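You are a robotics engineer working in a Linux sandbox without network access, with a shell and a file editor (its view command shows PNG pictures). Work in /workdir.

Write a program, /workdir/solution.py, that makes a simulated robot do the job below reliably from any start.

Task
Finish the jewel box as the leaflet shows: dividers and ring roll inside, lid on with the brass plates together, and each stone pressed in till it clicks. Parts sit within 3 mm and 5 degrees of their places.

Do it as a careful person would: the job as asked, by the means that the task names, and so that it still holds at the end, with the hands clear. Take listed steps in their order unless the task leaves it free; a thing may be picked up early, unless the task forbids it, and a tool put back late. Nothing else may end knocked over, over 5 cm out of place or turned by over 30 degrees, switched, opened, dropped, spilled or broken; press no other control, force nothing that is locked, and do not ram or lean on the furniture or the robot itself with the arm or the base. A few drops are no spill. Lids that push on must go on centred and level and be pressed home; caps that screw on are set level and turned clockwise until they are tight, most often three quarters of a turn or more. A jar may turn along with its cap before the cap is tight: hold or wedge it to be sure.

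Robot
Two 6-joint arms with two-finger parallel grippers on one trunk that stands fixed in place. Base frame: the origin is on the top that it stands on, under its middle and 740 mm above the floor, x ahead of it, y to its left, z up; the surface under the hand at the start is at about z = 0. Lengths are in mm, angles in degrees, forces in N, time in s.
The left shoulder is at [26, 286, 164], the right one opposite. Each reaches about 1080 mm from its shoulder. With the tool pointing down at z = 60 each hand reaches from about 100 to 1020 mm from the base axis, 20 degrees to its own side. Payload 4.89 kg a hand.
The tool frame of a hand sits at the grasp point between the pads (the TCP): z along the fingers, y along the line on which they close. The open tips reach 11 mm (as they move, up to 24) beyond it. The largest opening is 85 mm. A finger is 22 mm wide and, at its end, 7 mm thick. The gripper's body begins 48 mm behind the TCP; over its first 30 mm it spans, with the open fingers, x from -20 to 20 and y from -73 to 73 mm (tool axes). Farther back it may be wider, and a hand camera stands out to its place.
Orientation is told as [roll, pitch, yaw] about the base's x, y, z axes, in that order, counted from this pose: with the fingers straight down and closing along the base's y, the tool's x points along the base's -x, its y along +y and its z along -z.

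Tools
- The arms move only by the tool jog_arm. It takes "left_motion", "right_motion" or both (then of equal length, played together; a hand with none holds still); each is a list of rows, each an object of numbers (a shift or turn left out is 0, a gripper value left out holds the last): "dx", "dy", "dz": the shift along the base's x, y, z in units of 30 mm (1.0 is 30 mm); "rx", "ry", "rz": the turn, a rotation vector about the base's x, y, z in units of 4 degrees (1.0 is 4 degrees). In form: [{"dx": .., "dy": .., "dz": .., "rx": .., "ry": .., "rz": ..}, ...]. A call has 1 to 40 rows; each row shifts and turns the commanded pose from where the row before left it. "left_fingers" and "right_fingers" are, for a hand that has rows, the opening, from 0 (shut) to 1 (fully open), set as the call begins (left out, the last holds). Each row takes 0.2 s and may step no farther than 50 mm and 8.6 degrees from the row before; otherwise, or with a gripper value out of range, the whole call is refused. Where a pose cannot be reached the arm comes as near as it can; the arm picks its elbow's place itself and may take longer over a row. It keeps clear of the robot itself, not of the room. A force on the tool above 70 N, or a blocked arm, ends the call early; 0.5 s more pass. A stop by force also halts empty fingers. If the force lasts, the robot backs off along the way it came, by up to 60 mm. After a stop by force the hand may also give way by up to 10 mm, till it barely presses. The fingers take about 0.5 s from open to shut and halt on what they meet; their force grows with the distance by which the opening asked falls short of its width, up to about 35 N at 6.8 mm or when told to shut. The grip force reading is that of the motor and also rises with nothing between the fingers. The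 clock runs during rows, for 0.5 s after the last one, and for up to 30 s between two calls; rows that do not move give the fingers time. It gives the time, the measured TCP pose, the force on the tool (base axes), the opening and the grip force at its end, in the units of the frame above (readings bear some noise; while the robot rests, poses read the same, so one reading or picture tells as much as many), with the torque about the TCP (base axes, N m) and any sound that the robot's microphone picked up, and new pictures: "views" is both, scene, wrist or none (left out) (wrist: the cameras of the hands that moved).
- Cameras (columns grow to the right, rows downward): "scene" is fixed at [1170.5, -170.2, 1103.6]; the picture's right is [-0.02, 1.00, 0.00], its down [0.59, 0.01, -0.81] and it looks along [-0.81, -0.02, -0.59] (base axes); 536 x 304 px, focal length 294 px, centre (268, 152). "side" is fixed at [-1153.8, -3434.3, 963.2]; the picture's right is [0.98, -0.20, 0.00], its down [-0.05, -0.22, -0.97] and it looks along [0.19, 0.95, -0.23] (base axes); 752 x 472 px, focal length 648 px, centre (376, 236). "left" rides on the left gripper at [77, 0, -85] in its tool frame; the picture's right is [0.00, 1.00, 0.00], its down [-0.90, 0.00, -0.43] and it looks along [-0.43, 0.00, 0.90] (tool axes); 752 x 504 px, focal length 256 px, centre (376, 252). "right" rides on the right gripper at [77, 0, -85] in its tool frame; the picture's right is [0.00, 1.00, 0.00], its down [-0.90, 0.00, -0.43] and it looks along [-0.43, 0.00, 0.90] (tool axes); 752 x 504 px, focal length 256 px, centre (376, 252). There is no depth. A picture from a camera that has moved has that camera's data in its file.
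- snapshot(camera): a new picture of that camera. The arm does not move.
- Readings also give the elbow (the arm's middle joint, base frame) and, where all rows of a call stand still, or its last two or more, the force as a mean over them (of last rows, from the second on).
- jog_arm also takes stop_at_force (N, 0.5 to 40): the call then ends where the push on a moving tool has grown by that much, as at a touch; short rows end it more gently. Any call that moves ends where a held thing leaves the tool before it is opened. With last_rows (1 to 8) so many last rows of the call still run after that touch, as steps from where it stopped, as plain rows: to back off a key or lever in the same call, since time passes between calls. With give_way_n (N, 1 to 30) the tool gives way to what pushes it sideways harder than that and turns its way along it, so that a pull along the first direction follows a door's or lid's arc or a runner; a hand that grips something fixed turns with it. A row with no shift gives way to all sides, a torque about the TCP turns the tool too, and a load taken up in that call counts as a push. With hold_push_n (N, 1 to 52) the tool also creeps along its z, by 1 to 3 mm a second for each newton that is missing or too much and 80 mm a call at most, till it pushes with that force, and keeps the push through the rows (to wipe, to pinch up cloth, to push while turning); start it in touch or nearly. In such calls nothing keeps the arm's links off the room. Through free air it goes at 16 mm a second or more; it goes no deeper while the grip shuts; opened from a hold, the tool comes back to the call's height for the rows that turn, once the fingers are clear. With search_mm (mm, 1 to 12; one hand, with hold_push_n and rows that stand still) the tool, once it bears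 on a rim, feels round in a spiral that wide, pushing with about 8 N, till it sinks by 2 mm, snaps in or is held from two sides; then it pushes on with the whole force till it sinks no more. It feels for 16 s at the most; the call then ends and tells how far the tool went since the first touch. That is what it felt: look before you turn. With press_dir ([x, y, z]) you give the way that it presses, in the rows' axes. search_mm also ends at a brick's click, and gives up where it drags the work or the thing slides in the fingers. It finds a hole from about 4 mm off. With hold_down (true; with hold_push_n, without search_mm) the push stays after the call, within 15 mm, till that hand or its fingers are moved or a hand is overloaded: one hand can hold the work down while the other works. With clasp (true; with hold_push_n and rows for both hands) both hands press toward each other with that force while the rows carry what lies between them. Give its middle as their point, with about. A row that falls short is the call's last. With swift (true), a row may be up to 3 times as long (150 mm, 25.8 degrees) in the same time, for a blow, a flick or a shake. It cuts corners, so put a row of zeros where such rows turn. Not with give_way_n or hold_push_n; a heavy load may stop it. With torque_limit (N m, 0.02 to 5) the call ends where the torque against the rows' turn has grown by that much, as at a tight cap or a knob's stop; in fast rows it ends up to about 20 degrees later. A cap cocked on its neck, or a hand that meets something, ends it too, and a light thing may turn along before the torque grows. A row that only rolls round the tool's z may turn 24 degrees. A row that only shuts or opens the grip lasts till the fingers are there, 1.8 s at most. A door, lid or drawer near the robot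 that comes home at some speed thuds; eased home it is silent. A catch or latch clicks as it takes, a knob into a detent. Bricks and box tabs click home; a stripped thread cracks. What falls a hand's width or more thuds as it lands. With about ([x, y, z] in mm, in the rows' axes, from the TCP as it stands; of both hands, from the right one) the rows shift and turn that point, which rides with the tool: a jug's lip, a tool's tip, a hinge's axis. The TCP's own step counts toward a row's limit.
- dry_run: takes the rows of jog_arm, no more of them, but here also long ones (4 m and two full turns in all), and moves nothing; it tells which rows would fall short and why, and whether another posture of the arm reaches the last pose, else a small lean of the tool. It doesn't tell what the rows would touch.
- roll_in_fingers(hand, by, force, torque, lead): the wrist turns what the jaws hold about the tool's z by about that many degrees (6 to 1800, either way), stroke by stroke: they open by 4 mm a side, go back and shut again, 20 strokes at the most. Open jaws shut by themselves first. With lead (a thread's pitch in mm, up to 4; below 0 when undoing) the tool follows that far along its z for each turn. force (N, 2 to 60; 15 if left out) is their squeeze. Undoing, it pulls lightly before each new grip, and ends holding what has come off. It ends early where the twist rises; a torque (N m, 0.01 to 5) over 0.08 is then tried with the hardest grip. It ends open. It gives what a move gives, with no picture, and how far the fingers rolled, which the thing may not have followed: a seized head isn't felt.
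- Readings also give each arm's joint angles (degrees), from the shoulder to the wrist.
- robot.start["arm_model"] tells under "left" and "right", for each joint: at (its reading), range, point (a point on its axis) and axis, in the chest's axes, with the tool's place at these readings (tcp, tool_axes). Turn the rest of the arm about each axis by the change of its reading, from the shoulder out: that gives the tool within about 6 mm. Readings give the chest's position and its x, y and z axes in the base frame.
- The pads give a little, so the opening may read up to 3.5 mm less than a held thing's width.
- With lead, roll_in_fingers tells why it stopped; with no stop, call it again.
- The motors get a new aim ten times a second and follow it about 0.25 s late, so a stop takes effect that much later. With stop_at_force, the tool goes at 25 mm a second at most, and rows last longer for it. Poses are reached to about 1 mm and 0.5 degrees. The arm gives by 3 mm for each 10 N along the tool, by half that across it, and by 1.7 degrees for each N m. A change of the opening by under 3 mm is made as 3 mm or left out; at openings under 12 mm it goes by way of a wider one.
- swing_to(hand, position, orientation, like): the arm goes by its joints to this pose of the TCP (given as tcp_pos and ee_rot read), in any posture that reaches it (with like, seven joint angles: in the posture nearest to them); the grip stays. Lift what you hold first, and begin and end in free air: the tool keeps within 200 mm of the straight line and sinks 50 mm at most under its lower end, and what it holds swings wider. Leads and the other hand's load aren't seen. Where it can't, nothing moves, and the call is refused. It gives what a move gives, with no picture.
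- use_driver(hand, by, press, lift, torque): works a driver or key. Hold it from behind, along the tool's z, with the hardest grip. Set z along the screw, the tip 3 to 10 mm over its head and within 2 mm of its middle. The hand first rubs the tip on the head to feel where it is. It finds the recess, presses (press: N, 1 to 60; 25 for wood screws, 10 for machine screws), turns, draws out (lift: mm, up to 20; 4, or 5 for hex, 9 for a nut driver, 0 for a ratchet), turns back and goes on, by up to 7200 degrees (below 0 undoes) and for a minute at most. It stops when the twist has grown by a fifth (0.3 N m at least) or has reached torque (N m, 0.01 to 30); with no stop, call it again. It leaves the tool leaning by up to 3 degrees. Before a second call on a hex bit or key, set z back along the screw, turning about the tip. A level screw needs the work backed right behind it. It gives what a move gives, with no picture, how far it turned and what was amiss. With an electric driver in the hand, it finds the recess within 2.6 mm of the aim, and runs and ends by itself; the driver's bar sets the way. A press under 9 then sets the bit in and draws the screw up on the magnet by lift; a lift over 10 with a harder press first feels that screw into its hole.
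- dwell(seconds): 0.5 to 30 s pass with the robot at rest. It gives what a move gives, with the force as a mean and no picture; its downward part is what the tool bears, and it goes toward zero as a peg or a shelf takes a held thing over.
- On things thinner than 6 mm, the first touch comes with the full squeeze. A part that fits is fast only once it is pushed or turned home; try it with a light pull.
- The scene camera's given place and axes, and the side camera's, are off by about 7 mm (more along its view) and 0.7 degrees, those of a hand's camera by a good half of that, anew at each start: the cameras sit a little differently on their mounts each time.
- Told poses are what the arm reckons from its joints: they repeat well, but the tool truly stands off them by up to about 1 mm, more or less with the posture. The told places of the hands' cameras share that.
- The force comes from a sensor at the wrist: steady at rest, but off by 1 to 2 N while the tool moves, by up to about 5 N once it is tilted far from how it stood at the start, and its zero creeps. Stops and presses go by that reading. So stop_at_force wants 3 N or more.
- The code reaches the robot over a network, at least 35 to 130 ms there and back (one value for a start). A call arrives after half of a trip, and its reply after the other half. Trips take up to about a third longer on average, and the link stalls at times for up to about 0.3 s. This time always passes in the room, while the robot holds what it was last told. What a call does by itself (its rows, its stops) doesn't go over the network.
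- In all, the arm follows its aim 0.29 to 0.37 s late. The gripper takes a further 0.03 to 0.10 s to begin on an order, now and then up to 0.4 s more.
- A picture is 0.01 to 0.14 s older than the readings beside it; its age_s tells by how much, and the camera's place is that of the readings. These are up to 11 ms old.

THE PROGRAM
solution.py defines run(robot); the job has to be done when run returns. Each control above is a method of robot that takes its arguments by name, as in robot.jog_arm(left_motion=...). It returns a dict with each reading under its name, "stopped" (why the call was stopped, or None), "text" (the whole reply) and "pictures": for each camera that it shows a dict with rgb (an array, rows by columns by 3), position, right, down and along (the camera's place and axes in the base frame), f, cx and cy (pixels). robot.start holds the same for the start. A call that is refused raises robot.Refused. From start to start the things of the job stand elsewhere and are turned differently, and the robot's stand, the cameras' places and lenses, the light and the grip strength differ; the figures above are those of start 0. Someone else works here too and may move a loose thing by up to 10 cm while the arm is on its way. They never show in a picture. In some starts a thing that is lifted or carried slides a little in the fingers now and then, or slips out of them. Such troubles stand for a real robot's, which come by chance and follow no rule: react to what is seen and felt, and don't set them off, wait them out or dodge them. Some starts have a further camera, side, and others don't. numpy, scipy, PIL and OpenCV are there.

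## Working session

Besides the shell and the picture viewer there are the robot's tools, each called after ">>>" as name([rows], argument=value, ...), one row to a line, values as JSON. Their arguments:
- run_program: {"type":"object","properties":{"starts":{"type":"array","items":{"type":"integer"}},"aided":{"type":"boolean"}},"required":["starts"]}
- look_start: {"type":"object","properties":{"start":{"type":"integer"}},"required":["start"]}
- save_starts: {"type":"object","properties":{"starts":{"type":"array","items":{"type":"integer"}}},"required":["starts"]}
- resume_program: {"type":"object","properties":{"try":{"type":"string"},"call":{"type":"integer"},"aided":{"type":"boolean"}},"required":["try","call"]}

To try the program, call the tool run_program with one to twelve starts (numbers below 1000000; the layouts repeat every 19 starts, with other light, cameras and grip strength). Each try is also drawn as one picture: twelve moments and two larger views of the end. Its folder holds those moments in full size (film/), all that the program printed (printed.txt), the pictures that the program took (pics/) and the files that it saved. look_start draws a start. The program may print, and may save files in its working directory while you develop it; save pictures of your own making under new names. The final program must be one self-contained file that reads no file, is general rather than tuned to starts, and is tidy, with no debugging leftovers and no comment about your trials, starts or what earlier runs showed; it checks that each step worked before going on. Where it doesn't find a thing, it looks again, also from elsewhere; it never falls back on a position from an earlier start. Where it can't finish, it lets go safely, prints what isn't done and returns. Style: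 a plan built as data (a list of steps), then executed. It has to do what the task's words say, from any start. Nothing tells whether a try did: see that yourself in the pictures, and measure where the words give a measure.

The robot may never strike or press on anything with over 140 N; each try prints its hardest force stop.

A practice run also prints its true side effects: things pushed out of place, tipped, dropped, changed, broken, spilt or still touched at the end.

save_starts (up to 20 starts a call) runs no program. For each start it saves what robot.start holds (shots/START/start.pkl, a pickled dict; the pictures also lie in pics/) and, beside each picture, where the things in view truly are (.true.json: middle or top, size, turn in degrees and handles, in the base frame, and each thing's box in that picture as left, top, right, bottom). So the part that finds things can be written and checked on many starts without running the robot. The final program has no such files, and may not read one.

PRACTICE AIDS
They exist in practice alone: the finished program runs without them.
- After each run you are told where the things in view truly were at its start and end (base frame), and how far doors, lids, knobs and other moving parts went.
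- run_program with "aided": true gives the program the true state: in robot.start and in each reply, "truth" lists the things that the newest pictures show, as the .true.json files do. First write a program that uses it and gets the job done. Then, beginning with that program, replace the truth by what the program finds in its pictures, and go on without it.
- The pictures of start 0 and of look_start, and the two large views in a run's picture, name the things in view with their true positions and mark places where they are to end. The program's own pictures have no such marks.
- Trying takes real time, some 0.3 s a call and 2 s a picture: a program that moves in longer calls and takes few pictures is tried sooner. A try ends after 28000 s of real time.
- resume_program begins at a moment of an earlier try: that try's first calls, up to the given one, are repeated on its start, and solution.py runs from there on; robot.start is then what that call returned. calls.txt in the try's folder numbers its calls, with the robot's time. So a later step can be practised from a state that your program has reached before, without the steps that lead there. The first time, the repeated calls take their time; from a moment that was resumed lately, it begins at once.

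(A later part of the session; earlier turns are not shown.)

```bash
cd /workdir; cat src/d_fit.py src/e_scene.py
```

```text
# ---------------------------------------------------------------- fitting shapes to pictures

class Evidence:
    """How well the colours in some views speak for a shape here or there, among known bodies.

    Lenient evidence takes any colour for the shape's but that of what it might lie on.
    """

    def __init__(self, shape, views, others, lenient=False):
        self.shape, self.maps = shape, []
        ground = [stuff for stuff in map(STUFFS.index, ("table", "board")) if stuff not in shape.stuffs]
        for view in views:
            depth, behind = view.drawn(others)
            gains = {}
            for stuff in shape.stuffs:
                gain = 2 * view.shares[..., stuff] - 1
                explained = (behind == stuff) | (behind == STUFFS.index("paper"))
                gains[stuff] = np.where(explained, np.minimum(gain, 0), gain)
                if STUFFS[stuff] == "velvet":       # the box's lining lies in the shade, the roll less so
                    lighter = np.clip((view.colours[..., 0] - SHADE) / 0.15, -1, 1)
                    gains[stuff] = np.where(behind == stuff, np.minimum(gain, lighter), gains[stuff])
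            if lenient:
                gains = dict.fromkeys(gains, 1 - 2 * view.shares[..., ground].sum(2))
            self.maps.append((view, depth, gains))

    @staticmethod
    def _in_sight(view, depth, x, y, z):
        """Columns, rows and distances of points in the camera's frame, and whether they show."""
        distance, scale = np.sqrt(x * x + y * y + z * z), view.focus / np.maximum(z, 1)
        column, row = x * scale + float(view.middle[0]), y * scale + float(view.middle[1])
        return column, row, distance, distance < cv2.remap(depth, column, row, cv2.INTER_NEAREST) + 6

    def at(self, points):
        """For a 2-D array of points, how surely the views show the shape's colours there."""
        total, count = 0, 0.5
        for view, depth, gains in self.maps:
            local = apply(inv(view.camera()), points).astype(np.float32)
            column, row, _, seen = self._in_sight(view, depth, *local.transpose(2, 0, 1))
            best = np.maximum.reduce(list(gains.values()))
            total = total + seen * cv2.remap(best, column, row, cv2.INTER_LINEAR)
            count = count + seen
        return total / count

    def rate(self, poses):
        """For each pose: the area that agrees less the area that does not, the area seen, and all."""
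        skin, normals, stuffs = self.shape.skin
        score = area = whole = 0
        for view, depth, gains in self.maps:
            local = (inv(view.camera()) @ poses)[:, :3].transpose(1, 0, 2).astype(np.float32)
            column, row, distance, seen = self._in_sight(
                view, depth, *(local[..., :3] @ np.float32(skin.T) + local[..., 3:]))
            eye = inv(poses)[:, :3] @ np.r_[view.eye, 1]
            facing = np.maximum(eye @ normals.T - (skin * normals).sum(1), 0) / distance ** 3
            facing *= self.shape.unhidden[((eye - self.shape.centre) @ DIRECTIONS.T).argmax(1)]
            whole, facing = whole + facing.sum(1) / len(self.maps), facing * seen
            area = area + facing.sum(1)
            for stuff, gain in gains.items():
                score = score + (facing * cv2.remap(gain, column, row, cv2.INTER_LINEAR)) @ (stuffs == stuff)
        return score, area, whole

    def agreement(self, pose):
        """Like rate, but for one pose and pixel by pixel: agreeing less other pixels, and all."""
        score = area = 0
        for view, depth, gains in self.maps:
            corners = view.project(apply(pose, self.shape.points))
            step = 1 + int(self.shape.radius / 45)
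            low, high = np.clip([corners.min(0) // step * step, corners.max(0)], 0, view.size - 1)
            pixels = np.mgrid[int(low[0]):int(high[0]):step, int(low[1]):int(high[1]):step]
            column, row = pixels.reshape(2, -1)
            own, stuffs, _, _ = cast([(self.shape, pose)], view.eye, view.rays(np.c_[column, row]))
            seen = own < depth[row, column] + 6
            area += seen.sum() * step ** 2
            score += sum(gain[row, column] @ (seen & (stuffs == stuff))
                         for stuff, gain in gains.items()) * step ** 2
        return score, area

    def climb(self, pose, spread, rounds=6):
        """The best pose near this one, by sampling ever closer around the best."""
        chance, spread = np.random.default_rng(0), np.array(spread, float)
        middle = np.zeros(6)
        for _ in range(rounds):
            changes = np.vstack([middle, middle + spread * chance.normal(size=(79, 6))])
            poses = np.array([nudged(pose, change, self.shape.centre) for change in changes])
            score = self.rate(poses)[0]
            best = np.argsort(-score)[:8]
            middle, spread = changes[best].mean(0), 0.3 * spread + 0.7 * changes[best].std(0)
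        return poses[best[0]], score[best[0]]


CREASE = 0.91      # faces whose normals agree less than this show an edge between them
Edges = namedtuple("Edges", "view points pixels across length before after")


def expected_edges(view, shape, pose, others, outline_only=False):
    """The shape's edges that the view should show, with the stuff on either side."""
    point, along, one, two = shape.edges.transpose(1, 0, 2)
    way = apply(inv(pose), view.eye) - point
    sees_one, sees_two = (one * way).sum(1) > 0, (two * way).sum(1) > 0
    sharp = (sees_one != sees_two) | (sees_one & ((one * two).sum(1) < CREASE))
    point, along = point[sharp], along[sharp]
    world = apply(pose, point)
    pixels = view.project(world)
    step = view.project(apply(pose, point + along)) - pixels
    across = unit(step) @ [[0, 1], [-1, 0]]
    bodies = [(shape, pose), view.hand, *others]
    offsets = np.array([0, -0.3, 0.3, -3, 3])[:, None, None]
    hits = cast(bodies, view.eye, view.rays((pixels + offsets * across).reshape(-1, 2)))
    depth, stuff, normal, number = (hit.reshape(5, len(point), *hit.shape[1:]) for hit in hits)
    depth = np.minimum(depth, 1e5)
    shows = ((stuff[1] != stuff[2]) | ((normal[1] * normal[2]).sum(1) < CREASE) |
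             (abs(depth[1] - depth[2]) > 4))
    keep = (shows & view.inside(pixels, 8) & (depth[0] > norm(world - view.eye, axis=1) - 1) &
            (number[1:3] == 0).any(0) & (number != 1).all(0))
    if outline_only:
        keep &= (number[1:3] != 0).any(0)
    return Edges(view, point[keep], pixels[keep], across[keep], norm(step[keep], axis=1),
                 stuff[1, keep], stuff[2, keep])


def found_edges(edges, reach):
    """How far off each expected edge the likeliest true one lies, and how clear it is (0 to 1)."""
    view, count = edges.view, len(edges.points)
    if not count:
        return np.zeros(0), np.zeros(0)
    steps = np.arange(-np.ceil(reach) - 2, np.ceil(reach) + 2.1, 0.5)
    line = edges.pixels[:, None] + steps[:, None] * edges.across[:, None]
    along = (edges.across @ [[0, 1], [-1, 0]])[:, None]
    colours = np.mean([sample(view.smooth, line + k * along) for k in (-1, 0, 1)], 0)
    slope = norm(colours[:, 6:-2] - colours[:, 2:-6], axis=2)
    level = colours[:, 4:-4].mean(2)
    clear = slope / (slope + 0.08 * level + 4)
    cell = np.clip(np.rint(line), 0, view.size - 1).astype(int)
    side = (view.shares[cell[..., 1], cell[..., 0], edges.before[:, None]] -
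            view.shares[cell[..., 1], cell[..., 0], edges.after[:, None]])
    fitting = np.clip(side[:, :-8] - side[:, 8:], -1, 1)
    steps = steps[4:-4]
    merit = np.sqrt(slope) * clear * (1.3 + fitting) * np.exp(-0.5 * (steps / reach) ** 2)
    merit[:, 1:-1] *= (slope[:, 1:-1] >= slope[:, :-2]) & (slope[:, 1:-1] >= slope[:, 2:])
    row, peak = np.arange(count), 1 + merit[:, 1:-1].argmax(1)
    a, b, c = (slope[row, peak + k] for k in (-1, 0, 1))
    offset = steps[peak] + 0.25 * np.clip((a - c) / np.minimum(a - 2 * b + c, -1e-6), -1, 1)
    return offset, clear[row, peak] * (merit[row, peak] > 0) * (fitting[row, peak] > -0.5)


def edge_support(shape, pose, views, others):
    """The length of expected edge that is there less the length that is not, and all of it."""
    support = total = 0
    for view in views:
        edges = expected_edges(view, shape, pose, others)
        offset, clear = found_edges(edges, 2)
        support += (np.minimum(1.3 * clear, 1) * np.exp(-0.5 * (offset / 0.7) ** 2) - 0.35) @ edges.length
        total += edges.length.sum()
    return support, total


LEVEL = (20, 20, 0.01, 0.01, 0.01, 10)     # how far a pose may be off: shifts and turns
NEARLY_LEVEL = (20, 20, 0.15, 0.05, 0.05, 10)
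SLIGHT = (1, 1, 0.01, 0.01, 0.01, 0.5)
FREE = (20, 20, 10, 10, 10, 10)
LENS_PLAY = np.array([4, 4, 6, 0.5, 0.5, 0.5])


def fit(bodies, views, others, play, reaches=(4, 2.5, 1.5), frame=np.eye(4), calibrate=False):
    """The poses at which the bodies' edges best meet those in the views.

    `play` is taken along the axes of `frame`.  With `calibrate` the views' lens is fitted too.
    Edges are sought within each of `reaches` (pixels) in turn, from afar only the outline.
    """
    axes, lens = frame[:3, :3], views[0].lens
    scale = np.r_[np.tile(play, len(bodies)), LENS_PLAY if calibrate else []]
    state = np.r_[np.zeros(6 * len(bodies)), lens if calibrate else []]

    def poses_of(values):
        return [nudged(pose, np.r_[axes @ change[:3], axes @ change[3:]], shape.centre)
                for (shape, pose), change in zip(bodies, values[:6 * len(bodies)].reshape(-1, 6))]

    def misses(values):
        poses, trial = poses_of(values), values[-6:] if calibrate else None
        return np.concatenate([((edges.view.project(apply(poses[index], edges.points), trial) -
                                 edges.pixels) * edges.across).sum(1) - offset
                               for index, edges, offset, _ in seen])

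    for reach in reaches:
        now = [(shape, pose) for (shape, _), pose in zip(bodies, poses_of(state))]
        seen = []
        for (index, body), view in product(enumerate(now), views):
            edges = expected_edges(view, *body, now[:index] + now[index + 1:] + others, reach > 5)
            seen.append((index, edges, *found_edges(edges, reach)))
        trust = np.concatenate([clear ** 2 * edges.length / 3 for _, edges, _, clear in seen])
        start = state
        base = misses(start)
        slopes = np.array([(misses(start + 0.01 * step) - base) / 0.01 for step in np.eye(len(state))]).T
        for width in np.geomspace(reach, reach / 4, 6):
            weight = trust / (1 + ((base + slopes @ (state - start)) / width) ** 2) ** 2
            weighted = slopes.T * weight
            state = np.linalg.solve(weighted @ slopes + np.diag(scale ** -2),
                                    weighted @ (slopes @ start - base))
        if calibrate:
            lens[:] = state[-6:]
    return poses_of(state)


# ---------------------------------------------------------------- what lies where

class Thing:
    """A thing on the table.  Its pose is None while unknown; one that rides on a base moves with it."""

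    def __init__(self, kind):
        self.kind, self.name, self.shape = kind, kind + " stone" * (kind in CUPS), SHAPES[kind]
        self.base = self.own_pose = self.last_pose = None
        self.level = None if kind in HOLDS else 0     # what it stands on, unless that may be anything
        self.missing = False                          # lost, and not yet looked for
        self.taken_from = []                          # the poses in which it has been picked up

    @property
    def pose(self):
        if self.base is None:
            return self.own_pose
        return None if self.base.pose is None else self.base.pose @ self.own_pose

    @pose.setter
    def pose(self, pose):
        self.own_pose = pose if self.base is None else inv(self.base.pose) @ pose

    @property
    def body(self):
        return self.shape, self.pose

    @property
    def centre(self):
        return apply(self.pose, self.shape.centre)

    @property
    def root(self):
        return self if self.base is None else self.base.root

    def ground(self, others):
        return Terrain(others) if self.level is None else Terrain([], self.level)

    def ride_on(self, base):
        pose, self.base = self.pose, base
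        self.pose = pose

    @property
    def last_seen(self):
        return apply(self.last_pose, self.shape.centre)

    def lose(self):
        if self.pose is not None:
            self.last_pose, self.missing = self.pose, True
        self.base = self.own_pose = None


class Terrain:
    """The height of whatever stands on each spot of the table."""

    ORIGIN, SIZE = np.array([-200, -750]), (1500, 1100)

    def __init__(self, bodies, level=0):
        self.height = np.full(self.SIZE, level, np.float32)
        self.widened = {0: self.height}
        for shape, pose in bodies:
            for solid in shape.solids:
                self._add(apply(pose, solid.points), solid.planes[:, :3] @ pose[:3, :3].T)

    def _add(self, points, normals):
        corners = points[:, :2] - self.ORIGIN
        low = np.clip(np.floor(corners.min(0)), 0, self.SIZE[::-1]).astype(int)
        high = np.clip(np.ceil(corners.max(0)) + 1, 0, self.SIZE[::-1]).astype(int)
        patch = self.height[low[1]:high[1], low[0]:high[0]]
        if not patch.size:
            return
        top = np.zeros(patch.shape, np.float32)
        cv2.fillConvexPoly(top, cv2.convexHull(np.rint(corners - low).astype(np.int32)),
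                           float(points[:, 2].max()))
        x, y = (np.arange(a, b) + origin for a, b, origin in zip(low, high, self.ORIGIN))
        for normal in normals[normals[:, 2] > 0.1]:
            plane = (points @ normal).max() - normal[0] * x - normal[1] * y[:, None]
            top = np.minimum(top, plane / normal[2] + 0.5)
        np.maximum(patch, top, out=patch)

    def under(self, points, margin=0):
        """The greatest height within `margin` of each point; the least, if that is negative."""
        step = 1 + abs(margin) // 6
        if margin not in self.widened:
            coarse = cv2.dilate(self.height, np.ones((step, step)))[::step, ::step]
            disc = cv2.getStructuringElement(cv2.MORPH_ELLIPSE, (2 * (abs(margin) // step) + 1,) * 2)
            self.widened[margin] = (cv2.dilate if margin > 0 else cv2.erode)(coarse, disc)
        column, row = (((points[..., k] - self.ORIGIN[k]) / step + 0.5).astype(int) for k in (0, 1))
        heights = self.widened[margin]
        return heights.ravel()[np.ravel_multi_index((row, column), heights.shape, "clip")]

    def gap(self, points, margin=0):
        """How far the lowest of each set of points stays above what is under it."""
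        return (points[..., 2] - self.under(points, margin)).min(-1)


def resting(shape, rest, yaw, spot):
    """The pose of a shape that lies in this way with its middle over a spot of a level surface."""
    pose = turn(z=yaw) @ turn(*rest) @ shift(*-shape.centre)
    return shift(spot[0], spot[1], spot[2] - apply(pose, shape.points)[:, 2].min()) @ pose


def yaws_of(shape, rest, step):
    """The turns about the vertical that make a difference to a shape lying in this way."""
    return range(0, 360 // len(shape.spins) if rest in (UPRIGHT, UPSIDE_DOWN) else 360, step)


def mismatch(shape, pose, target):
    """The distance and the angle between two poses of a shape, its symmetry allowed for."""
    angle = min(norm(turn_of(pose @ turn(z=spin) @ inv(target))) for spin in shape.spins)
    if len(shape.spins) > 4:
        angle = tilt_of(inv(target) @ pose)
    return norm(apply(pose, shape.centre) - apply(target, shape.centre)), angle


class Scene:
    """All things, and the ways to find them in views."""

    def __init__(self, things):
        self.things = things
        self.mirages = []      # kinds and places at which a closer look showed nothing

    def riders(self, thing):
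        return [other for other in self.things if other.root is thing and other is not thing]

    def doubt(self, thing):
        """Gives up a thing's place, and distrusts that place from now on."""
        if thing.pose is not None:
            self.mirages.append((thing.kind, thing.centre))
        thing.lose()

    def bodies(self, *left_out):
        return [thing.body for thing in self.things
                if thing.pose is not None and thing not in left_out]

    def spots(self, thing, evidence, terrain, near, reach):
        """Places on top of the terrain where the views show the thing's colours."""
        shape = thing.shape
        low, high = WORKTOP if near is None else np.clip(near[:2] + [[-reach], [reach]], *WORKTOP)
        ground = np.dstack(np.meshgrid(np.arange(low[0], high[0], 3), np.arange(low[1], high[1], 3), [0]))
        width, spots = np.sort(shape.size)[1], []
        for margin in (0, 12):
            ground[..., 2] = terrain.under(ground, margin)
            likely = np.maximum(evidence.at(ground + [0, 0, shape.size.min() * 0.6]), 0)
            likely = cv2.GaussianBlur(likely, (0, 0), width / 12 + 0.5)
            for _ in range(int(6 + shape.radius / 10)):
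                row, column = np.unravel_index(likely.argmax(), likely.shape)
                spot = ground[row, column].copy()
                if likely[row, column] > 0.12 and all(norm(spot - other) > 5 for other in spots):
                    spots.append(spot)
                cv2.circle(likely, (int(column), int(row)), int(2 + width / 14), 0, -1)
        return spots

    def find(self, thing, views, near=None, reach=170):
        """Searches the views for a thing, roughly; tells whether it is there."""
        shape, others = thing.shape, self.bodies(thing)
        evidence, trials = Evidence(shape, views, others), []
        for spot in self.spots(thing, evidence, thing.ground(others), near, reach):
            doubted = any(kind == thing.kind and norm(place - spot) < 30 for kind, place in self.mirages)
            for rest in shape.rests:
                worth = (1 if rest == UPRIGHT else 0.9) * (0.3 if doubted else 1)
                poses = np.array([resting(shape, rest, yaw, spot) for yaw in yaws_of(shape, rest, 15)])
                score = worth * evidence.rate(poses)[0]
                trials += [(score[k], worth, poses[k]) for k in np.argsort(-score)[:2]]
        trials.sort(key=lambda trial: -trial[0])
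        best, stray = (0, None), 3 + shape.radius / 7
        for _, worth, pose in trials[:5]:
            pose, score = evidence.climb(pose, (stray, stray, 0, 0, 0, 10), 8)
            best = max(best, (worth * score, pose), key=lambda trial: trial[0])
        pose = best[1]
        if pose is None:
            return False
        score, seen, whole = (value[0] for value in evidence.rate(pose[None]))
        if seen < 0.4 * whole or score < 0.3 * seen:
            return False
        if thing.level is not None and thing.last_pose is not None:    # shoved, but not turned about
            if abs(wrapped(yaw_of(pose) - yaw_of(thing.last_pose))) > 90:
                pose = nudged(pose, [0, 0, 0, 0, 0, 180], shape.centre)
        thing.pose, thing.missing = pose, False
        return True

    def settle(self, thing, views):
        """Fits a roughly known thing in every way it may lie and keeps the best.

        Gives how well that fits (0 to 1) and its lead over any other way of lying.
        """
        shape, others = thing.shape, self.bodies(thing)
        evidence, terrain, trials = Evidence(shape, views, others), thing.ground(others), []
        middle, singly = thing.centre, [Evidence(shape, [view], others) for view in views]

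        def marks(pose):
            """Agreeing pixels, all pixels and edge support; each view may be a little off by itself."""
            for view, single in zip(views, singly):
                own = fit([(shape, pose)], [view], others, SLIGHT, (2.5, 1.5))[0]
                yield *single.agreement(own), edge_support(shape, own, [view], others)[0]

        for rest in shape.rests:
            level = min(terrain.under(middle), middle[2])
            poses = np.array([resting(shape, rest, yaw, (*middle[:2], level))
                              for yaw in yaws_of(shape, rest, 10)])
            pose = poses[evidence.rate(poses)[0].argmax()]
            pose, _ = evidence.climb(pose, (3, 3, 0, 0, 0, 5), 4)
            starts = [pose]
            if len(shape.spins) == 1 or rest not in (UPRIGHT, UPSIDE_DOWN):
                starts.append(nudged(pose, [0, 0, 0, 0, 0, 180], shape.centre))
            for pose in starts:
                ways = [(LEVEL, pose)]
                if np.ptp(terrain.under(apply(pose, shape.skin[0]), 3)) > 2:
                    ways.append((FREE, evidence.climb(pose, (3, 3, 2 + shape.radius / 8, 12, 12, 5), 8)[0]))
                for play, pose in ways:
                    pose = fit([(shape, pose)], views, others, play)[0]
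                    skin = apply(pose, shape.skin[0])
                    afloat = max(terrain.gap(skin, 2), -terrain.gap(skin, -3), 1) - 1
                    colour, area, support = np.sum(list(marks(pose)), 0)
                    merit = colour + 3 * support - (0.02 * (play is FREE) + 0.06 * afloat) * area
                    trials.append((merit, colour, area, play, pose))
        trials.sort(key=lambda trial: -trial[0])
        merit, colour, area, play, pose = trials[0]
        thing.pose = fit([(shape, pose)], views, others, play, (2.5, 1.5, 1.5))[0]
        rivals = [trial[0] for trial in trials if mismatch(shape, trial[-1], pose)[1] > 40]
        return colour / max(area, 1), merit - max(rivals, default=-np.inf)

    def refind(self, thing, view):
        self.doubt(thing)
        self.find(thing, [view], thing.last_seen)

    def follow(self, thing, view):
        """Checks a thing against a new view, and searches for it if its place is bare."""
        if not view.inside(view.project(thing.centre), 10) or thing.kind == "leaflet":
            return
        evidence = Evidence(thing.shape, [view], self.bodies(thing, *self.riders(thing)), lenient=True)
        score, seen, whole = (value[0] for value in evidence.rate(thing.pose[None]))
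        if seen > 0.6 * whole and score < 0:
            self.refind(thing, view)
```

```bash
cd /workdir; cat src/f_arm.py src/g_grips.py
```

```text
# ---------------------------------------------------------------- the arms

DOWN = np.diag([-1.0, 1, -1, 1])     # the tool pointing down, closing along y
HIGH = 340                           # a TCP height that clears everything on the table
CLEAR = 58                           # the height that hand and load keep to on their way
OPEN_TABLE = np.array([420, 0])      # well away from the mast and from both arms' feet
Posture = namedtuple("Posture", "fine radius spin joints")


class Trouble(Exception):
    """Something did not go as planned: look again and retry."""


class OutOfReach(Trouble):
    """This arm cannot get there: the other one may."""


@lru_cache(None)
def outline_points(shape):
    return np.vstack([shape.edges[::2, 0], shape.skin[0], shape.points])


def between(start, goal, share, extra_turn=0):
    """Tool poses at these shares of the straight way: yaw and lean change evenly."""
    def split(pose):
        x, y, z, w = Rotation.from_matrix((pose @ DOWN)[:3, :3]).as_quat()
        yaw = np.degrees(2 * np.arctan2(z, w))
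        return yaw, turn_of(turn(z=-yaw) @ pose @ DOWN)

    (yaw, lean), (last_yaw, last_lean) = split(start), split(goal)
    swing = wrapped(last_yaw - yaw) + extra_turn
    return np.array([shift(*(start[:3, 3] + s * (goal - start)[:3, 3])) @ turn(z=yaw + s * swing) @
                     turn(*(lean + s * (last_lean - lean))) @ DOWN for s in share])


def steps_of(path):
    """The shifts and rotation vectors from each pose of a path to the next."""
    turns = path[1:, :3, :3] @ path[:-1, :3, :3].transpose(0, 2, 1)
    return np.diff(path[:, :3, 3], axis=0), Rotation.from_matrix(turns).as_rotvec(degrees=True)


def paced(path, stride, twist):
    """The same way in even steps of at most `stride` mm and `twist` degrees, eased at the ends."""
    shifts, turns = steps_of(path)
    clock = np.r_[0, np.cumsum(np.maximum(norm(shifts, axis=1) / stride,
                                          norm(turns, axis=1) / twist) + 1e-9)]
    sizes = np.r_[0.4, np.ones(int(np.ceil(max(clock[-1] - 0.8, 0)))), 0.4]
    poses = [path[0]]
    for moment in np.cumsum(sizes) / sizes.sum() * clock[-1]:
        k = min(np.searchsorted(clock, moment), len(clock) - 1) - 1
        share = (moment - clock[k]) / (clock[k + 1] - clock[k])
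        poses.append(placed(turn(*(share * turns[k])) @ path[k], path[k, :3, 3] + share * shifts[k]))
    return np.array(poses)


def rows_of(path):
    return [dict(zip(("dx", "dy", "dz", "rx", "ry", "rz"), map(float, np.r_[way / 30, twist / 4])))
            for way, twist in zip(*steps_of(path))]


class Arm:
    """One arm with its hand and camera."""

    def __init__(self, robot, side):
        self.robot, self.side, self.sign = robot, side, 1 if side == "left" else -1
        self.base = np.array(robot.start["arm_model"][side]["point"][0])
        self.lens, self.calibrated, self.parked = np.zeros(6), False, False
        self.load = self.hold = None      # the thing in the fingers and its pose in the tool frame
        self.clicked = False              # whether the last sound was of a stone going home
        self.dead_ends = []               # tool poses that the arm has failed to get to
        self.read(robot.start)

    def read(self, reply):
        self.pose = shift(*reply[self.side + "_tcp_pos"])
        self.pose[:3, :3] = Rotation.from_euler("xyz", reply[self.side + "_ee_rot"], True).as_matrix()
        self.pose = self.pose @ DOWN
        self.opening = float(np.clip(reply[self.side + "_width"], 0, 85))
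        heard = str(reply.get("heard"))
        if "snap" in heard or "pop" in heard:
            self.clicked = heard.rfind("snap") > heard.rfind("pop")
        if self.load:
            self.load.pose = self.pose @ self.hold

    def posture(self, poses):
        """Whether the arm can take these tool poses, and where its wrist and forearm then are."""
        along, across = poses[:, :3, 2], -poses[:, :3, 0]
        wrist = poses[:, :3, 3] - 242 * along
        x, y, _ = (wrist - self.base).T
        radius = np.minimum(np.hypot(x, y), norm((wrist + 112 * along - self.base)[:, :2], axis=1))
        heading = np.arctan2(y, x) + self.sign * np.arcsin(np.minimum(134 / np.hypot(x, y), 1))
        ahead = np.c_[np.cos(heading), np.sin(heading), 0 * x]
        left = np.cross([0, 0, 1], ahead)
        axis = unit(np.cross(along, left))
        knuckle = wrist - 100 * axis
        out, up = ((knuckle - self.base) * ahead).sum(1), knuckle[:, 2] - 164
        bend = np.arccos(np.clip((out ** 2 + up ** 2 - 425 ** 2 - 392 ** 2) / (2 * 425 * 392), -1, 1))
        rise = np.arctan2(up, out) + np.arctan2(392 * np.sin(bend), 425 + 392 * np.cos(bend))
        spin = np.degrees(np.arctan2((np.cross(across, axis) * along).sum(1), (axis * across).sum(1)))
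        fine = ((radius > 210) & (bend > 0.25) & (bend < 2.8) & (abs(spin) < 172) &
                (abs((along * left).sum(1)) < 0.9))
        elbow = self.base + [0, 0, 164] + 425 * (ahead * np.cos(rise)[:, None] +
                                                 np.outer(np.sin(rise), [0, 0, 1]))
        forearm = knuckle + 127 * self.sign * left
        joints = [wrist + 50 * along, wrist, wrist - 45 * along, knuckle, (knuckle + forearm) / 2]
        joints += [forearm + share * (elbow - forearm) for share in (0, 0.2, 0.4, 0.6)]
        joints += [elbow - aside * self.sign * left for aside in (70, 140, 180)]
        return Posture(fine, radius, spin, np.stack(joints, 1))

    def links_gap(self, posture, terrain):
        return terrain.gap(posture.joints, 45) - 45

    def route(self, goal, terrain, start=None, opening=None, load=None):
        """A clear path to a tool pose, or None.  It passes over what is known and over CLEAR."""
        if any(alike(goal, pose, 15, 10) for pose in self.dead_ends):
            return None
        start = self.pose if start is None else start
        points = outline_points(hand_shape(round(self.opening if opening is None else opening)))
        if load is not None:
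            points = np.vstack([points, load])
        way = (goal - start)[:3, 3] * [1, 1, 0]
        share = np.linspace(0, 1, 14 + int(norm(way) / 14))
        best, margin = (np.inf, None), 22 if load is None else 15
        for extra_turn in (0, 360, -360):
            straight = between(start, goal, share, extra_turn)
            for bulge in (0, 0.2, -0.2, 0.45, -0.45):
                path = straight.copy()
                path[:, :3, 3] += np.outer(bulge * np.sin(np.pi * share), np.cross([0, 0, 1], way))
                posture = self.posture(path)
                if not posture.fine[1:].all() or abs(np.diff(posture.spin)).max() > 90:
                    continue
                swept = apply(path, points)
                gap = np.minimum(terrain.gap(swept, 14), self.links_gap(posture, terrain))
                lack = np.maximum(margin - gap, CLEAR - swept[..., 2].min(1))
                need = path[:, 2, 3] + np.maximum(lack, 0)
                shifts, turns = steps_of(path)
                run = np.r_[0, np.cumsum(norm(shifts[:, :2], axis=1) + 1.5 * norm(turns, axis=1))]
                path[:, 2, 3] = (need - np.maximum(abs(run[:, None] - run) - 15, 0)).max(1)
                cost = run[-1] + 4 * path[:, 2, 3].mean() + 3 * np.maximum(250 - posture.radius, 0).max()
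                if cost < best[0] and need.max() < 480 and self.posture(path).fine[1:].all():
                    best = cost, np.array([start, *path, goal])
                    if not bulge and posture.radius.min() > 250 and need.max() < max(need[0], need[-1]) + 60:
                        break
        return best[1]

    def reaches(self, path):
        """Asks the robot whether it can follow a path that begins at the tool."""
        coarse = np.array(path)[np.unique(np.linspace(0, len(path) - 1, 40).round().astype(int))]
        try:
            reply = self.robot.dry_run(**{self.side + "_motion": rows_of(coarse)})
        except self.robot.Refused:
            return False
        return "fall short" not in reply["text"]

    def jog(self, rows, fingers=None, **options):
        """Runs rows; tells why they were stopped early, if they were."""
        if fingers is not None:
            options[self.side + "_fingers"] = float(np.clip(fingers / 85, 0, 1))
        width = self.opening
        for first in range(0, len(rows), 40):
            reply = self.robot.jog_arm(**{self.side + "_motion": rows[first:first + 40]}, **options)
            self.read(reply)
            if self.load and fingers is None and (self.opening < 0.5 * width or
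                                                  "left the tool" in (reply["stopped"] or "")):
                part, self.load = self.load, None
                part.lose()
                raise Trouble(f"the {part.name} slipped out of the fingers")
            if reply["stopped"]:
                return reply["stopped"]
        return None

    def follow(self, path, stride=None, fingers=None):
        """Moves along a path through free air."""
        stride = stride or (26 if self.load else 45)
        rows = rows_of(paced(np.array(path), stride, 6 if self.load else 8))
        stopped = self.jog(rows + [{"dx": 0.0}], fingers)
        if stopped or not alike(self.pose, path[-1], 5, 3):
            if not stopped or "blocked" in stopped:
                self.dead_ends.append(path[-1])
            self.rise(40)
            raise Trouble("the hand was stopped on its way" if stopped else "the arm fell short")

    def go(self, goal, stride=None, fingers=None):
        self.follow([self.pose, goal], stride, fingers)

    def aim(self, goal, within=(0.4, 0.4, 2)):
        """Goes to a pose close by, and again while it lands too far off in x, y or z."""
        for _ in range(4):
            if (abs(self.pose - goal)[:3, 3] < within).all() and norm(turn_of(self.pose @ inv(goal))) < 0.3:
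                break
            self.go(goal, 15)

    def feel(self, goal, force, stride=4):
        """Moves straight to a pose but stops at a touch; tells whether it touched."""
        rows = rows_of(paced(np.array([self.pose, goal]), stride, 2))
        return bool(self.jog(rows, stop_at_force=force))

    def wiggle(self, twist):
        """Bears lightly on what the held part has met; circles and twists so that it can drop in."""
        sizes = np.r_[0, np.linspace(0.25, 1, 36), 0.4, 0]
        self.jog(rows_of(np.array([
            shift(2 * size * np.cos(0.8 * k), 2 * size * np.sin(0.8 * k)) @
            placed(turn(z=twist * size * np.sin(1.3 * k)) @ self.pose, self.pose[:3, 3])
            for k, size in enumerate(sizes)])), hold_push_n=4, press_dir=[0, 0, -1])

    def press(self, *forces):
        """Presses straight down with each force in turn, till a click is heard."""
        for force in forces:
            if not self.clicked:
                self.feel(shift(z=-force / 3 - 14) @ self.pose, force, 1.5)

    def draw_back(self, distance):
        """Moves back along the fingers."""
        self.jog(rows_of(paced(np.array([self.pose, self.pose @ shift(z=-distance)]), 20, 8)))

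    def rise(self, distance):
        self.jog(rows_of(paced(np.array([self.pose, shift(z=distance) @ self.pose]), 12, 8)))

    def set_fingers(self, opening):
        self.jog([{"dx": 0.0}] * 3, opening)

    def release(self, opening):
        self.load = None
        self.set_fingers(opening)

    def arc(self, top, heading):
        """A path from a high pose round the arm's own base, at whose end the tool points down."""
        x, y, _ = top[:3, 3] - self.base
        first, radius = np.degrees(np.arctan2(y, x)), np.hypot(x, y)
        spin = self.posture(top[None]).spin[0]
        share = np.linspace(0, 1, 30)
        level = between(turn(z=-first) @ top, DOWN, share)
        if abs(spin + wrapped(-yaw_of(level[0] @ DOWN))) > 90:
            level = between(turn(z=-first) @ top, DOWN, share, -360 * np.sign(spin))
        return [shift(*self.base) @ turn(z=first + s * (heading - first)) @
                placed(pose, [radius + min(2 * s, 1) * (450 - radius), 0, top[2, 3] + s * (HIGH - top[2, 3])])
                for s, pose in zip(share, level)]

    def swing(self, heading):
        """Rises, toward the open table if the robot is in the way, and swings to a heading."""
        here, height = self.pose[:2, 3], max(HIGH, self.pose[2, 3])
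        tops = [placed(self.pose, [*(here + share * (OPEN_TABLE - here)), height])
                for share in (0, 0.3, 0.6, 1)]
        paths = [[*between(self.pose, top, np.linspace(0, 1, 9)), *self.arc(top, heading)] for top in tops]
        self.follow(next(filter(self.reaches, paths), paths[0]))

    def look(self):
        return View(self.robot.snapshot(camera=self.side)["pictures"][self.side], self.lens, self.opening)


# ---------------------------------------------------------------- ways to hold a part

Grip = namedtuple("Grip", "tool width cost")      # the tool's pose in the part's frame
Move = namedtuple("Move", "cost grip opening goal final")
Hold = namedtuple("Hold", "widths tips offsets leans")

# For seating a part: the width across each direction of closing, the finger tips' height over
# the part's foot, and how far off its middle and how leaning the fingers may be.
HOLDS = {
    "short divider": Hold({0: 6}, 11, (0, 20, -20), (0, 20, -20)),
    "long divider": Hold({0: 6}, 11, (0, 15, 35, -45), (0, 20, -20)),
    "ring roll": Hold({0: 36}, 10, (0,), (0,)),
    "lid": Hold({yaw: 20 for yaw in range(0, 180, 15)}, 25.5, (0,), (0, 15, -15)),
    "oval": Hold({0: 32, 90: 22}, 4.6, (0,), (0,)),
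    "round": Hold({yaw: 21 for yaw in range(0, 180, 15)}, 4.6, (0,), (0,)),
    "square": Hold({0: 19, 90: 19}, 4.6, (0,), (0,)),
}


@lru_cache(None)
def seating_grips(kind):
    hold, grips = HOLDS[kind], []
    for (yaw, width), side, offset, lean in product(hold.widths.items(), (0, 180), hold.offsets,
                                                    hold.leans):
        slant = np.radians(lean)
        tips = shift(offset - 9 * np.tan(slant), 0, hold.tips + 11 * abs(np.sin(slant)))
        tool = turn(z=yaw) @ tips @ turn(y=lean) @ turn(z=side) @ DOWN @ shift(z=-tip_reach(width))
        grips.append(Grip(tool, width, abs(offset) / 2 + abs(lean) + 3 * (width - min(hold.widths.values()))))
    return grips


@lru_cache(None)
def dense_points(shape):
    return np.vstack([solid.skin(max(0.7, shape.radius / 40))[0] for solid in shape.solids])


def shifting_grips(shape, pose, goal, terrain):
    """Grips by which a part can be taken as it lies and be set down as in the goal."""
    cloud, ups, grips = dense_points(shape), np.array([pose[2, :3], goal[2, :3]]), []
    lowest = (cloud @ ups.T).min(0) + (1.5, -2.5 if tilt_of(goal) < 1 else 0.5)
    closings = [turn(z=yaw) for yaw in range(0, 360, 15 if len(shape.spins) > 4 else 90)]
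    steepest, least, offsets = 61, 0.25, (0, 1.5, -1.5, 3, -3, 6, -6)
    if shape.radius > 40:
        closings += [turn(x=90), turn(x=-90)]
        steepest, least, offsets = 76, 0.08, (0, 6, -6, 15, -15, 25, -25, 33, -33)
    for closing in closings:
        across = cloud @ closing[:3, 1]
        width = np.ptp(across)
        if width > 81 or (abs(ups @ closing[:3, 1]) > (0.75, 0.1)).any():
            continue
        faces = cloud[across > across.max() - 0.8], cloud[across < across.min() + 0.8]
        tips = np.array(list(product((-11, 11), span(width / 2 + 9), [0])))
        hand = outline_points(hand_shape(round(min(width + 8, 85))))
        fingers = hand[hand[:, 2] > -20] - [0, 0, tip_reach(width)]
        for lean in range(0, 360, 15):
            frame = shift(*shape.centre) @ closing @ turn(y=lean) @ DOWN
            downs = -ups @ frame[:3, 2]
            tilts = np.degrees(np.arccos(np.clip(downs, -1, 1)))
            if tilts.max() > steepest:
                continue
            pads, best = [apply(inv(frame), face) for face in faces], (least, None)
            for offset in offsets:
                heights = (apply(frame @ shift(offset), tips) @ ups.T).min(0) - lowest
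                depths = min(12, *heights / downs) - np.arange(0, 24, 1.5)
                trials = apply(pose @ frame @ shift(offset), fingers + np.outer(depths, [0, 0, 1])[:, None])
                depth = max(depths[terrain.gap(trials, 1) > 0.3], default=-np.inf)
                covered = min(((abs(pad[:, 0] - offset) < 11) & (pad[:, 2] < depth)).mean() for pad in pads)
                covered = min(1, covered * max(1, np.ptp(pads[0][:, 0]) / 22)) - abs(offset) / 200
                if covered > best[0]:
                    best = covered, frame @ shift(offset, 0, depth - tip_reach(width))
            if best[1] is not None:
                grips.append(Grip(best[1], width, 60 * (1 - best[0]) + (tilts ** 2).sum() / 200 + width / 4))
    return grips


def strain(arm, tools, opening, terrain):
    """The cost of these tool poses: endless where they cannot be taken, high where it is tight."""
    posture = arm.posture(tools)
    points = apply(tools, outline_points(hand_shape(round(opening))))
    cost = np.maximum(260 - posture.radius, 0) / 2 + np.maximum(abs(posture.spin) - 60, 0) / 12
    for margin, price in ((1, np.inf), (4, 25), (9, 10), (16, 4)):
        cost = cost + np.where(terrain.gap(points, margin) < 0, price, 0)
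    fine = (posture.fine & arm.posture(tools @ shift(z=-60)).fine &
            (arm.links_gap(posture, terrain) > 5))
    return np.where(fine, cost, np.inf)


def pick_options(arm, pose, grips, terrain):
    """(cost, grip, opening) for the grips by which the arm can take a part, cheapest first."""
    options = []
    for width in {round(grip.width) for grip in grips}:
        some = [grip for grip in grips if round(grip.width) == width]
        tools = np.array([pose @ grip.tool for grip in some])
        wide, narrow = min(width + 18, 85), min(width + 8, 85)
        costs = strain(arm, tools, wide, terrain), strain(arm, tools, narrow, terrain) + 20
        options += [(min(a, b) + grip.cost, grip, wide if a <= b else narrow)
                    for a, b, grip in zip(*costs, some) if min(a, b) < np.inf]
    return sorted(options, key=lambda option: option[0])


def release_pose(kind, tool, width, terrain):
    """Where the tool lets go: at the seat, or just above it if the fingers do not fit beside it."""
    if kind != "ring roll":
        return tool
    fingers = apply(tool, outline_points(hand_shape(round(width + 8))))
    return shift(z=2 - terrain.gap(fingers, 2)) @ tool


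def seating_moves(arm, part, seat, terrain):
    """Moves that take the part straight to its seat."""
    moves = []
    for (cost, grip, opening), spin in product(pick_options(arm, part.pose, seating_grips(part.kind),
                                                            terrain), part.shape.spins):
        moves.append(Move(cost, grip, opening, seat @ turn(z=spin), True))
    costs = np.full(len(moves), np.inf)
    for width in {move.grip.width for move in moves}:
        some = [k for k, move in enumerate(moves) if move.grip.width == width]
        tools = np.array([release_pose(part.kind, moves[k].goal @ moves[k].grip.tool, width, terrain) for k in some])
        picks = np.array([part.pose @ moves[k].grip.tool for k in some])
        costs[some] = (strain(arm, tools, width + 8, terrain) +
                       abs(arm.posture(tools).spin - arm.posture(picks).spin) / 20)
    return [move._replace(cost=move.cost + cost) for move, cost in zip(moves, costs) if cost < np.inf]


def free_spots(part, arms, terrain):
    """Bare places near the part that both arms reach, the best first."""
    spots = np.array(list(product(range(130, 560, 15), range(-330, 340, 15), [0])), float)
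    reach = int(part.shape.radius)
    crowding = sum(terrain.under(spots, reach + margin) > 0 for margin in (8, 25, 45, 65))
    cost = norm(spots - part.centre, axis=1) + np.choose(crowding, [0, 100, 300, 900, np.inf])
    cost += 4 * np.maximum(220 - norm(spots, axis=1), 0)
    for arm in arms:
        cost += 8 * np.maximum(300 - norm(spots - arm.base, axis=1), 0)
    chosen = []
    while len(chosen) < 6 and cost.min() < np.inf:
        chosen.append(spots[cost.argmin()])
        cost[norm(spots - chosen[-1], axis=1) < 60] = np.inf
    return chosen


def ways_to_lie(shape, spots):
    """For each way of lying, the best first: a cost, and the poses on all spots."""
    for rank, rest in enumerate(shape.rests if spots else ()):
        poses = np.array([resting(shape, rest, yaw, spot) for spot in spots for yaw in range(0, 360, 30)])
        spins = shape.spins[::1 + len(shape.spins) // 12] if rest not in (UPRIGHT, UPSIDE_DOWN) else [0]
        yield 200 + 150 * rank, [poses @ turn(z=spin) for spin in spins]


def put_options(arm, tools, width, spin, terrain):
    """(cost, tool pose) for those of these poses at which the arm can let go, cheapest first."""
    drop = np.maximum(0.5 - apply(tools, hand_shape(round(width)).points)[..., 2].min(1), 0)
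    tools = tools + drop[:, None, None] * (shift(z=1) - shift())
    costs = (strain(arm, tools, min(width + 10, 85), terrain) + np.where(drop < 4.5, 3 * drop, np.inf) +
             abs(arm.posture(tools).spin - spin) / 20 + np.linspace(0, 30, len(tools)))
    return [(costs[k], tools[k]) for k in np.argsort(costs) if costs[k] < np.inf]


def shifting_moves(arm, part, goals, terrain):
    """Moves that set the part down in one of these poses, which all have the same side up."""
    grips = (seating_grips("lid") if part.kind == "lid" else
             shifting_grips(part.shape, part.pose, goals[0], terrain))
    moves = []
    for cost, grip, opening in pick_options(arm, part.pose, grips, terrain)[:30]:
        spin = arm.posture((part.pose @ grip.tool)[None]).spin
        moves += [Move(cost + more, grip, opening, tool @ inv(grip.tool), False)
                  for more, tool in put_options(arm, goals @ grip.tool, grip.width, spin, terrain)[:3]]
    return moves


def moves_for(arm, part, seat, spots, terrain):
    """The arm's moves that bring a part to its seat, and then those to a better place; the best first."""
    if tilt_of(part.pose) < 6:
        yield from sorted(seating_moves(arm, part, seat, terrain), key=lambda move: move.cost)[:40]
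    for detour, variants in ways_to_lie(part.shape, spots):
        moves = [move._replace(cost=move.cost + detour)
                 for goals in variants for move in shifting_moves(arm, part, goals, terrain)]
        yield from sorted(moves, key=lambda move: move.cost)[:90]
```

```bash
cd /workdir; cat src/h_eyes.py
```

```text
# ---------------------------------------------------------------- moving about and looking

MAST = Shape([tower(ellipse(48, 48), [(1, 0), (1, 55)], "black"), block((-150, 45), 20, (0, 900), "black")])
ARM_FOOT = Shape([tower(ellipse(76, 76), [(1, 0), (1, 100)], "black"),
                  tower(ellipse(62, 62), [(1, 0), (1, 235)], "black")])
NEXT_PLACE = Shape([block((170, 800), (-740, -620), (0, 270), "black"),     # someone else's work
                    block((460, 800), (-620, -480), (0, 270), "black")])
SURVEY = [(440, 250, 0), (440, -200, 0), (280, -230, 12), (270, 90, 12)]   # TCP x, y and pitch
SLOTS = 26


class Station:
    """The two arms, of which one works at a time, and what their cameras have seen."""

    def __init__(self, robot):
        self.arms = [Arm(robot, "left"), Arm(robot, "right")]
        self.fixtures = [(MAST, shift()), (NEXT_PLACE, shift()),
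                         *[(ARM_FOOT, shift(*arm.base)) for arm in self.arms]]
        kinds = ["box", "leaflet", "lid", "tray", "bead", "board", "rack", "long divider",
                 "short divider", "ring roll"] + [kind for kind, cups in CUPS.items() for _ in cups]
        self.scene = Scene([Thing(kind) for kind in kinds])

    def thing(self, kind):
        return next(thing for thing in self.scene.things if thing.kind == kind)

    def terrain(self, *left_out):
        return Terrain(self.scene.bodies(self.arm.load, *left_out) + self.fixtures)

    def way_to(self, goal, fingers=None, terrain=None):
        arm = self.arm
        load = None
        if arm.load:      # it may have swung in the fingers
            load = np.vstack([apply(turn(y=swing) @ arm.hold, outline_points(arm.load.shape)[::2])
                              for swing in (-12, 0, 12)])
        path = arm.route(goal, terrain or self.terrain(), opening=fingers, load=load)
        return path if path is not None and arm.reaches(path) else None

    def starts(self):
        """Yields twice: with the hand where it is, and after it has drawn back over the open table."""
        yield
        self.arm.swing(-25 * self.arm.sign)
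        yield

    def travel(self, *goals):
        """Goes to the first of these tool poses to which there is a way, and gives that pose."""
        terrain = self.terrain()
        for _ in self.starts():
            for goal in goals:
                path = self.way_to(goal, terrain=terrain)
                if path is not None:
                    self.arm.follow(path)
                    return goal
        raise OutOfReach("there is no clear way for the hand")

    def park(self, arm):
        if not arm.parked:
            arm.swing(140 * arm.sign)
            arm.parked = True

    def use(self, arm):
        """Parks the other arm behind the robot and brings this one out."""
        self.park(next(other for other in self.arms if other is not arm))
        self.arm = arm
        if arm.parked:
            arm.swing(-25 * arm.sign)
            arm.parked = False

    def look(self):
        """Takes a picture and follows up anything that is no longer where it was."""
        view = self.arm.look()
        for thing in self.scene.things if self.arm.calibrated else ():
            if thing.pose is not None and thing.base is None and thing is not self.arm.load:
                self.scene.follow(thing, view)
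        return view

    def lookouts(self, thing, slant, earlier, facing, terrain):
        """Tool poses from which the camera sees a thing or its last place at this slant, the best first."""
        arm, lost = self.arm, thing.pose is None
        target, radius = (thing.last_seen * [1, 1, 0], 330) if lost else (thing.centre, thing.shape.radius)
        others = self.scene.bodies(thing, thing.base) + self.fixtures
        pitch, yaws = min(0, 25.4 + (12 if radius < 25 else -6) - slant), np.arange(0, 360, 15)
        sights = np.array([(turn(z=yaw) @ turn(y=-slant))[:3, 2] for yaw in yaws])
        faults = 400.0 * (cast(others, target + [0, 0, 4], sights)[0] < 250)
        for view in earlier:
            faults += 900 * np.maximum(sights @ unit(view.eye - target) - 0.7, 0)
        if facing is not None:
            faults += 900 * (1 - abs(np.cos(np.radians(yaws - facing))))
        distances = np.array([170, 215, 280]) + radius / 3
        tools = np.array([shift(*target + distance * sight) @ turn(z=yaw) @ turn(y=pitch) @ DOWN @
                          shift(*-MOUNT[:3, 3])
                          for yaw, sight in zip(yaws, sights) for distance in distances])
        spins = arm.posture(np.array([arm.pose, *tools])).spin
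        costs = (strain(arm, shift(z=-18) @ tools, 85, terrain) + np.add.outer(faults, distances).ravel() +
                 abs(spins[1:] - spins[0]) / 3 + norm((tools - arm.pose)[:, :3, 3], axis=1) / 5)
        return [tools[k] for k in np.argsort(costs)[:16] if costs[k] < np.inf]

    def look_at(self, thing, slant, earlier=(), facing=None):
        """A close view of a thing from a new side, if possible at this slant from the vertical."""
        terrain, fingers = self.terrain(), None if self.arm.load else 85
        for _ in self.starts():
            for angle in (slant, 34, 56):
                for tool in self.lookouts(thing, angle, earlier, facing, terrain):
                    path = self.way_to(tool, fingers, terrain)
                    if path is not None:
                        self.arm.follow(path, fingers=fingers)
                        return self.look()
        raise OutOfReach(f"the {thing.name} cannot be looked at")

    def look_for(self, thing):
        """Searches round the place where a thing has gone missing."""
        views, thing.missing = [], False
        while thing.pose is None and len(views) < 3:
            views.append(self.look_at(thing, 20 * bool(views), views))
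            self.scene.find(thing, views, thing.last_seen, 130 + 60 * len(views))

    def survey(self, second_look=False):
        """Looks over the whole table and finds whatever is not known."""
        arm, views = self.arm, []
        self.use(arm)
        arm.go(placed(arm.pose, [*arm.pose[:2, 3], HIGH]), fingers=85)
        for x, y, pitch in SURVEY:
            tool = shift(x, y * arm.sign, HIGH) @ turn(z=-20 * arm.sign) @ turn(y=pitch) @ DOWN
            if second_look:
                tool = shift(30, -60 * arm.sign, -20) @ tool @ turn(z=-50 * arm.sign)
            path = self.way_to(tool)
            if path is not None:
                arm.follow(path)
                views.append(self.look())
        self.search(views)
        if not arm.calibrated and self.thing("box").pose is not None:
            self.calibrate(views)
            for thing in self.scene.things:
                if thing.base is None and thing.kind != "box":
                    thing.own_pose = None
            self.search(views)

    def search(self, views):
        box = self.thing("box")
        for thing in self.scene.things:
            if thing.pose is not None or thing.base is not None:
                continue
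            if thing.kind == "leaflet" and box.pose is not None:
                self.scene.find(thing, views, box.centre, 520)
            elif not (thing.kind.endswith("divider") and self.find_in_rack(thing, views)):
                if self.scene.find(thing, views) and thing.kind in ("box", "lid", "rack", "board"):
                    if thing.level is None or thing.last_pose is None:
                        self.scene.settle(thing, views)

    def find_in_rack(self, divider, views):
        """Tries the divider in either slot of the rack; tells whether it stands there."""
        rack, shape = self.thing("rack"), divider.shape
        if rack.pose is None:
            return False
        others = self.scene.bodies(divider)
        taken = [thing.own_pose[1, 3] for thing in self.scene.things
                 if thing.base is rack and thing is not divider]
        poses = [rack.pose @ shift(x, y, 4) for x in range(-12, 13, 3) for y in (SLOTS, -SLOTS)
                 if all(y * other < 0 for other in taken)]
        pose = max(poses, key=lambda pose: edge_support(shape, pose, views, others)[0])
        ways = [fit([(shape, pose @ turn(z=spin))], views, others, (5, 0.5, 0.5, 1, 0.3, 0.5),
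                    (3, 2, 1.5), rack.pose)[0] for spin in (0, 180)[:3 - len(shape.spins)]]
        supports = [edge_support(shape, pose, views, others) for pose in ways]
        best = np.argmax([support for support, _ in supports])
        if supports[best][0] < -0.12 * supports[best][1]:
            return False
        divider.base = rack
        divider.pose = ways[best]
        return True

    def calibrate(self, views=()):
        """Learns how the camera sits on the hand by looking at the box from several sides."""
        box, close = self.thing("box"), []
        for slant, side in ((32, 90), (8, 0), (32, 90), (25, 0)):
            close.append(self.look_at(box, slant, close, yaw_of(box.pose) + side))
        views, things = close + list(views), [box] if box.base is None else [box.base, box]
        for reaches in ((22, 15, 10, 7, 5), (9, 6, 4, 2.5, 1.5)):
            if box.pose is None:
                raise Trouble("the box is not where it was")
            poses = fit([thing.body for thing in things], views, self.scene.bodies(*things), LEVEL,
                        reaches, calibrate=True)
            things[0].pose = poses[0]
        if box.base is None and not self.scene.riders(box):
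            self.scene.settle(box, views)
        self.arm.calibrated = True

    def refit(self, thing, views, play=NEARLY_LEVEL):
        """Fits a known thing closely; gives the share of its edges that are there."""
        others = self.scene.bodies(thing)
        pose = fit([thing.body], views, others, play, (5, 3, 1.5))[0]
        support, total = edge_support(thing.shape, pose, views, others)
        thing.pose = pose
        return support / max(total, 1) + 0.35

    def track(self, thing, view):
        """Fits a thing in a close view, also if it has been moved a little; tells whether it is there."""
        if thing.pose is not None and self.refit(thing, [view]) < 0.45:
            self.scene.refind(thing, view)
            if thing.pose is not None:
                thing.pose = fit([thing.body], [view], self.scene.bodies(thing), LEVEL, (12, 8, 5))[0]
                if self.refit(thing, [view]) < 0.4:
                    self.scene.doubt(thing)
        return thing.pose is not None

    def inspect(self, part):
        """Looks at a part closely, from as many sides as it takes to tell how it lies."""
        rack, views = self.thing("rack"), []
        for slant in (0, 48, 48, 48):
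            facing = yaw_of(part.pose) + 90 if part.kind.endswith("divider") else None
            try:
                views.append(self.look_at(part, slant, views, facing if len(views) < 2 else None))
            except OutOfReach:
                if len(views) < 2:
                    raise
                break
            if part.pose is None:
                raise Trouble(f"the {part.name} is not where it was")
            if part.base is rack:
                self.refit(rack, views)
                if not self.find_in_rack(part, views):
                    part.lose()
                    raise Trouble(f"the {part.name} is not in the rack")
                if len(views) > (part.kind == "long divider"):
                    break
            else:
                quality, lead = self.scene.settle(part, views)
                if quality < 0.2:
                    self.scene.doubt(part)
                    raise Trouble(f"the {part.name} is not where it was")
                if lead > 100 and len(views) > (part.kind != "lid"):
                    break
        return views
```

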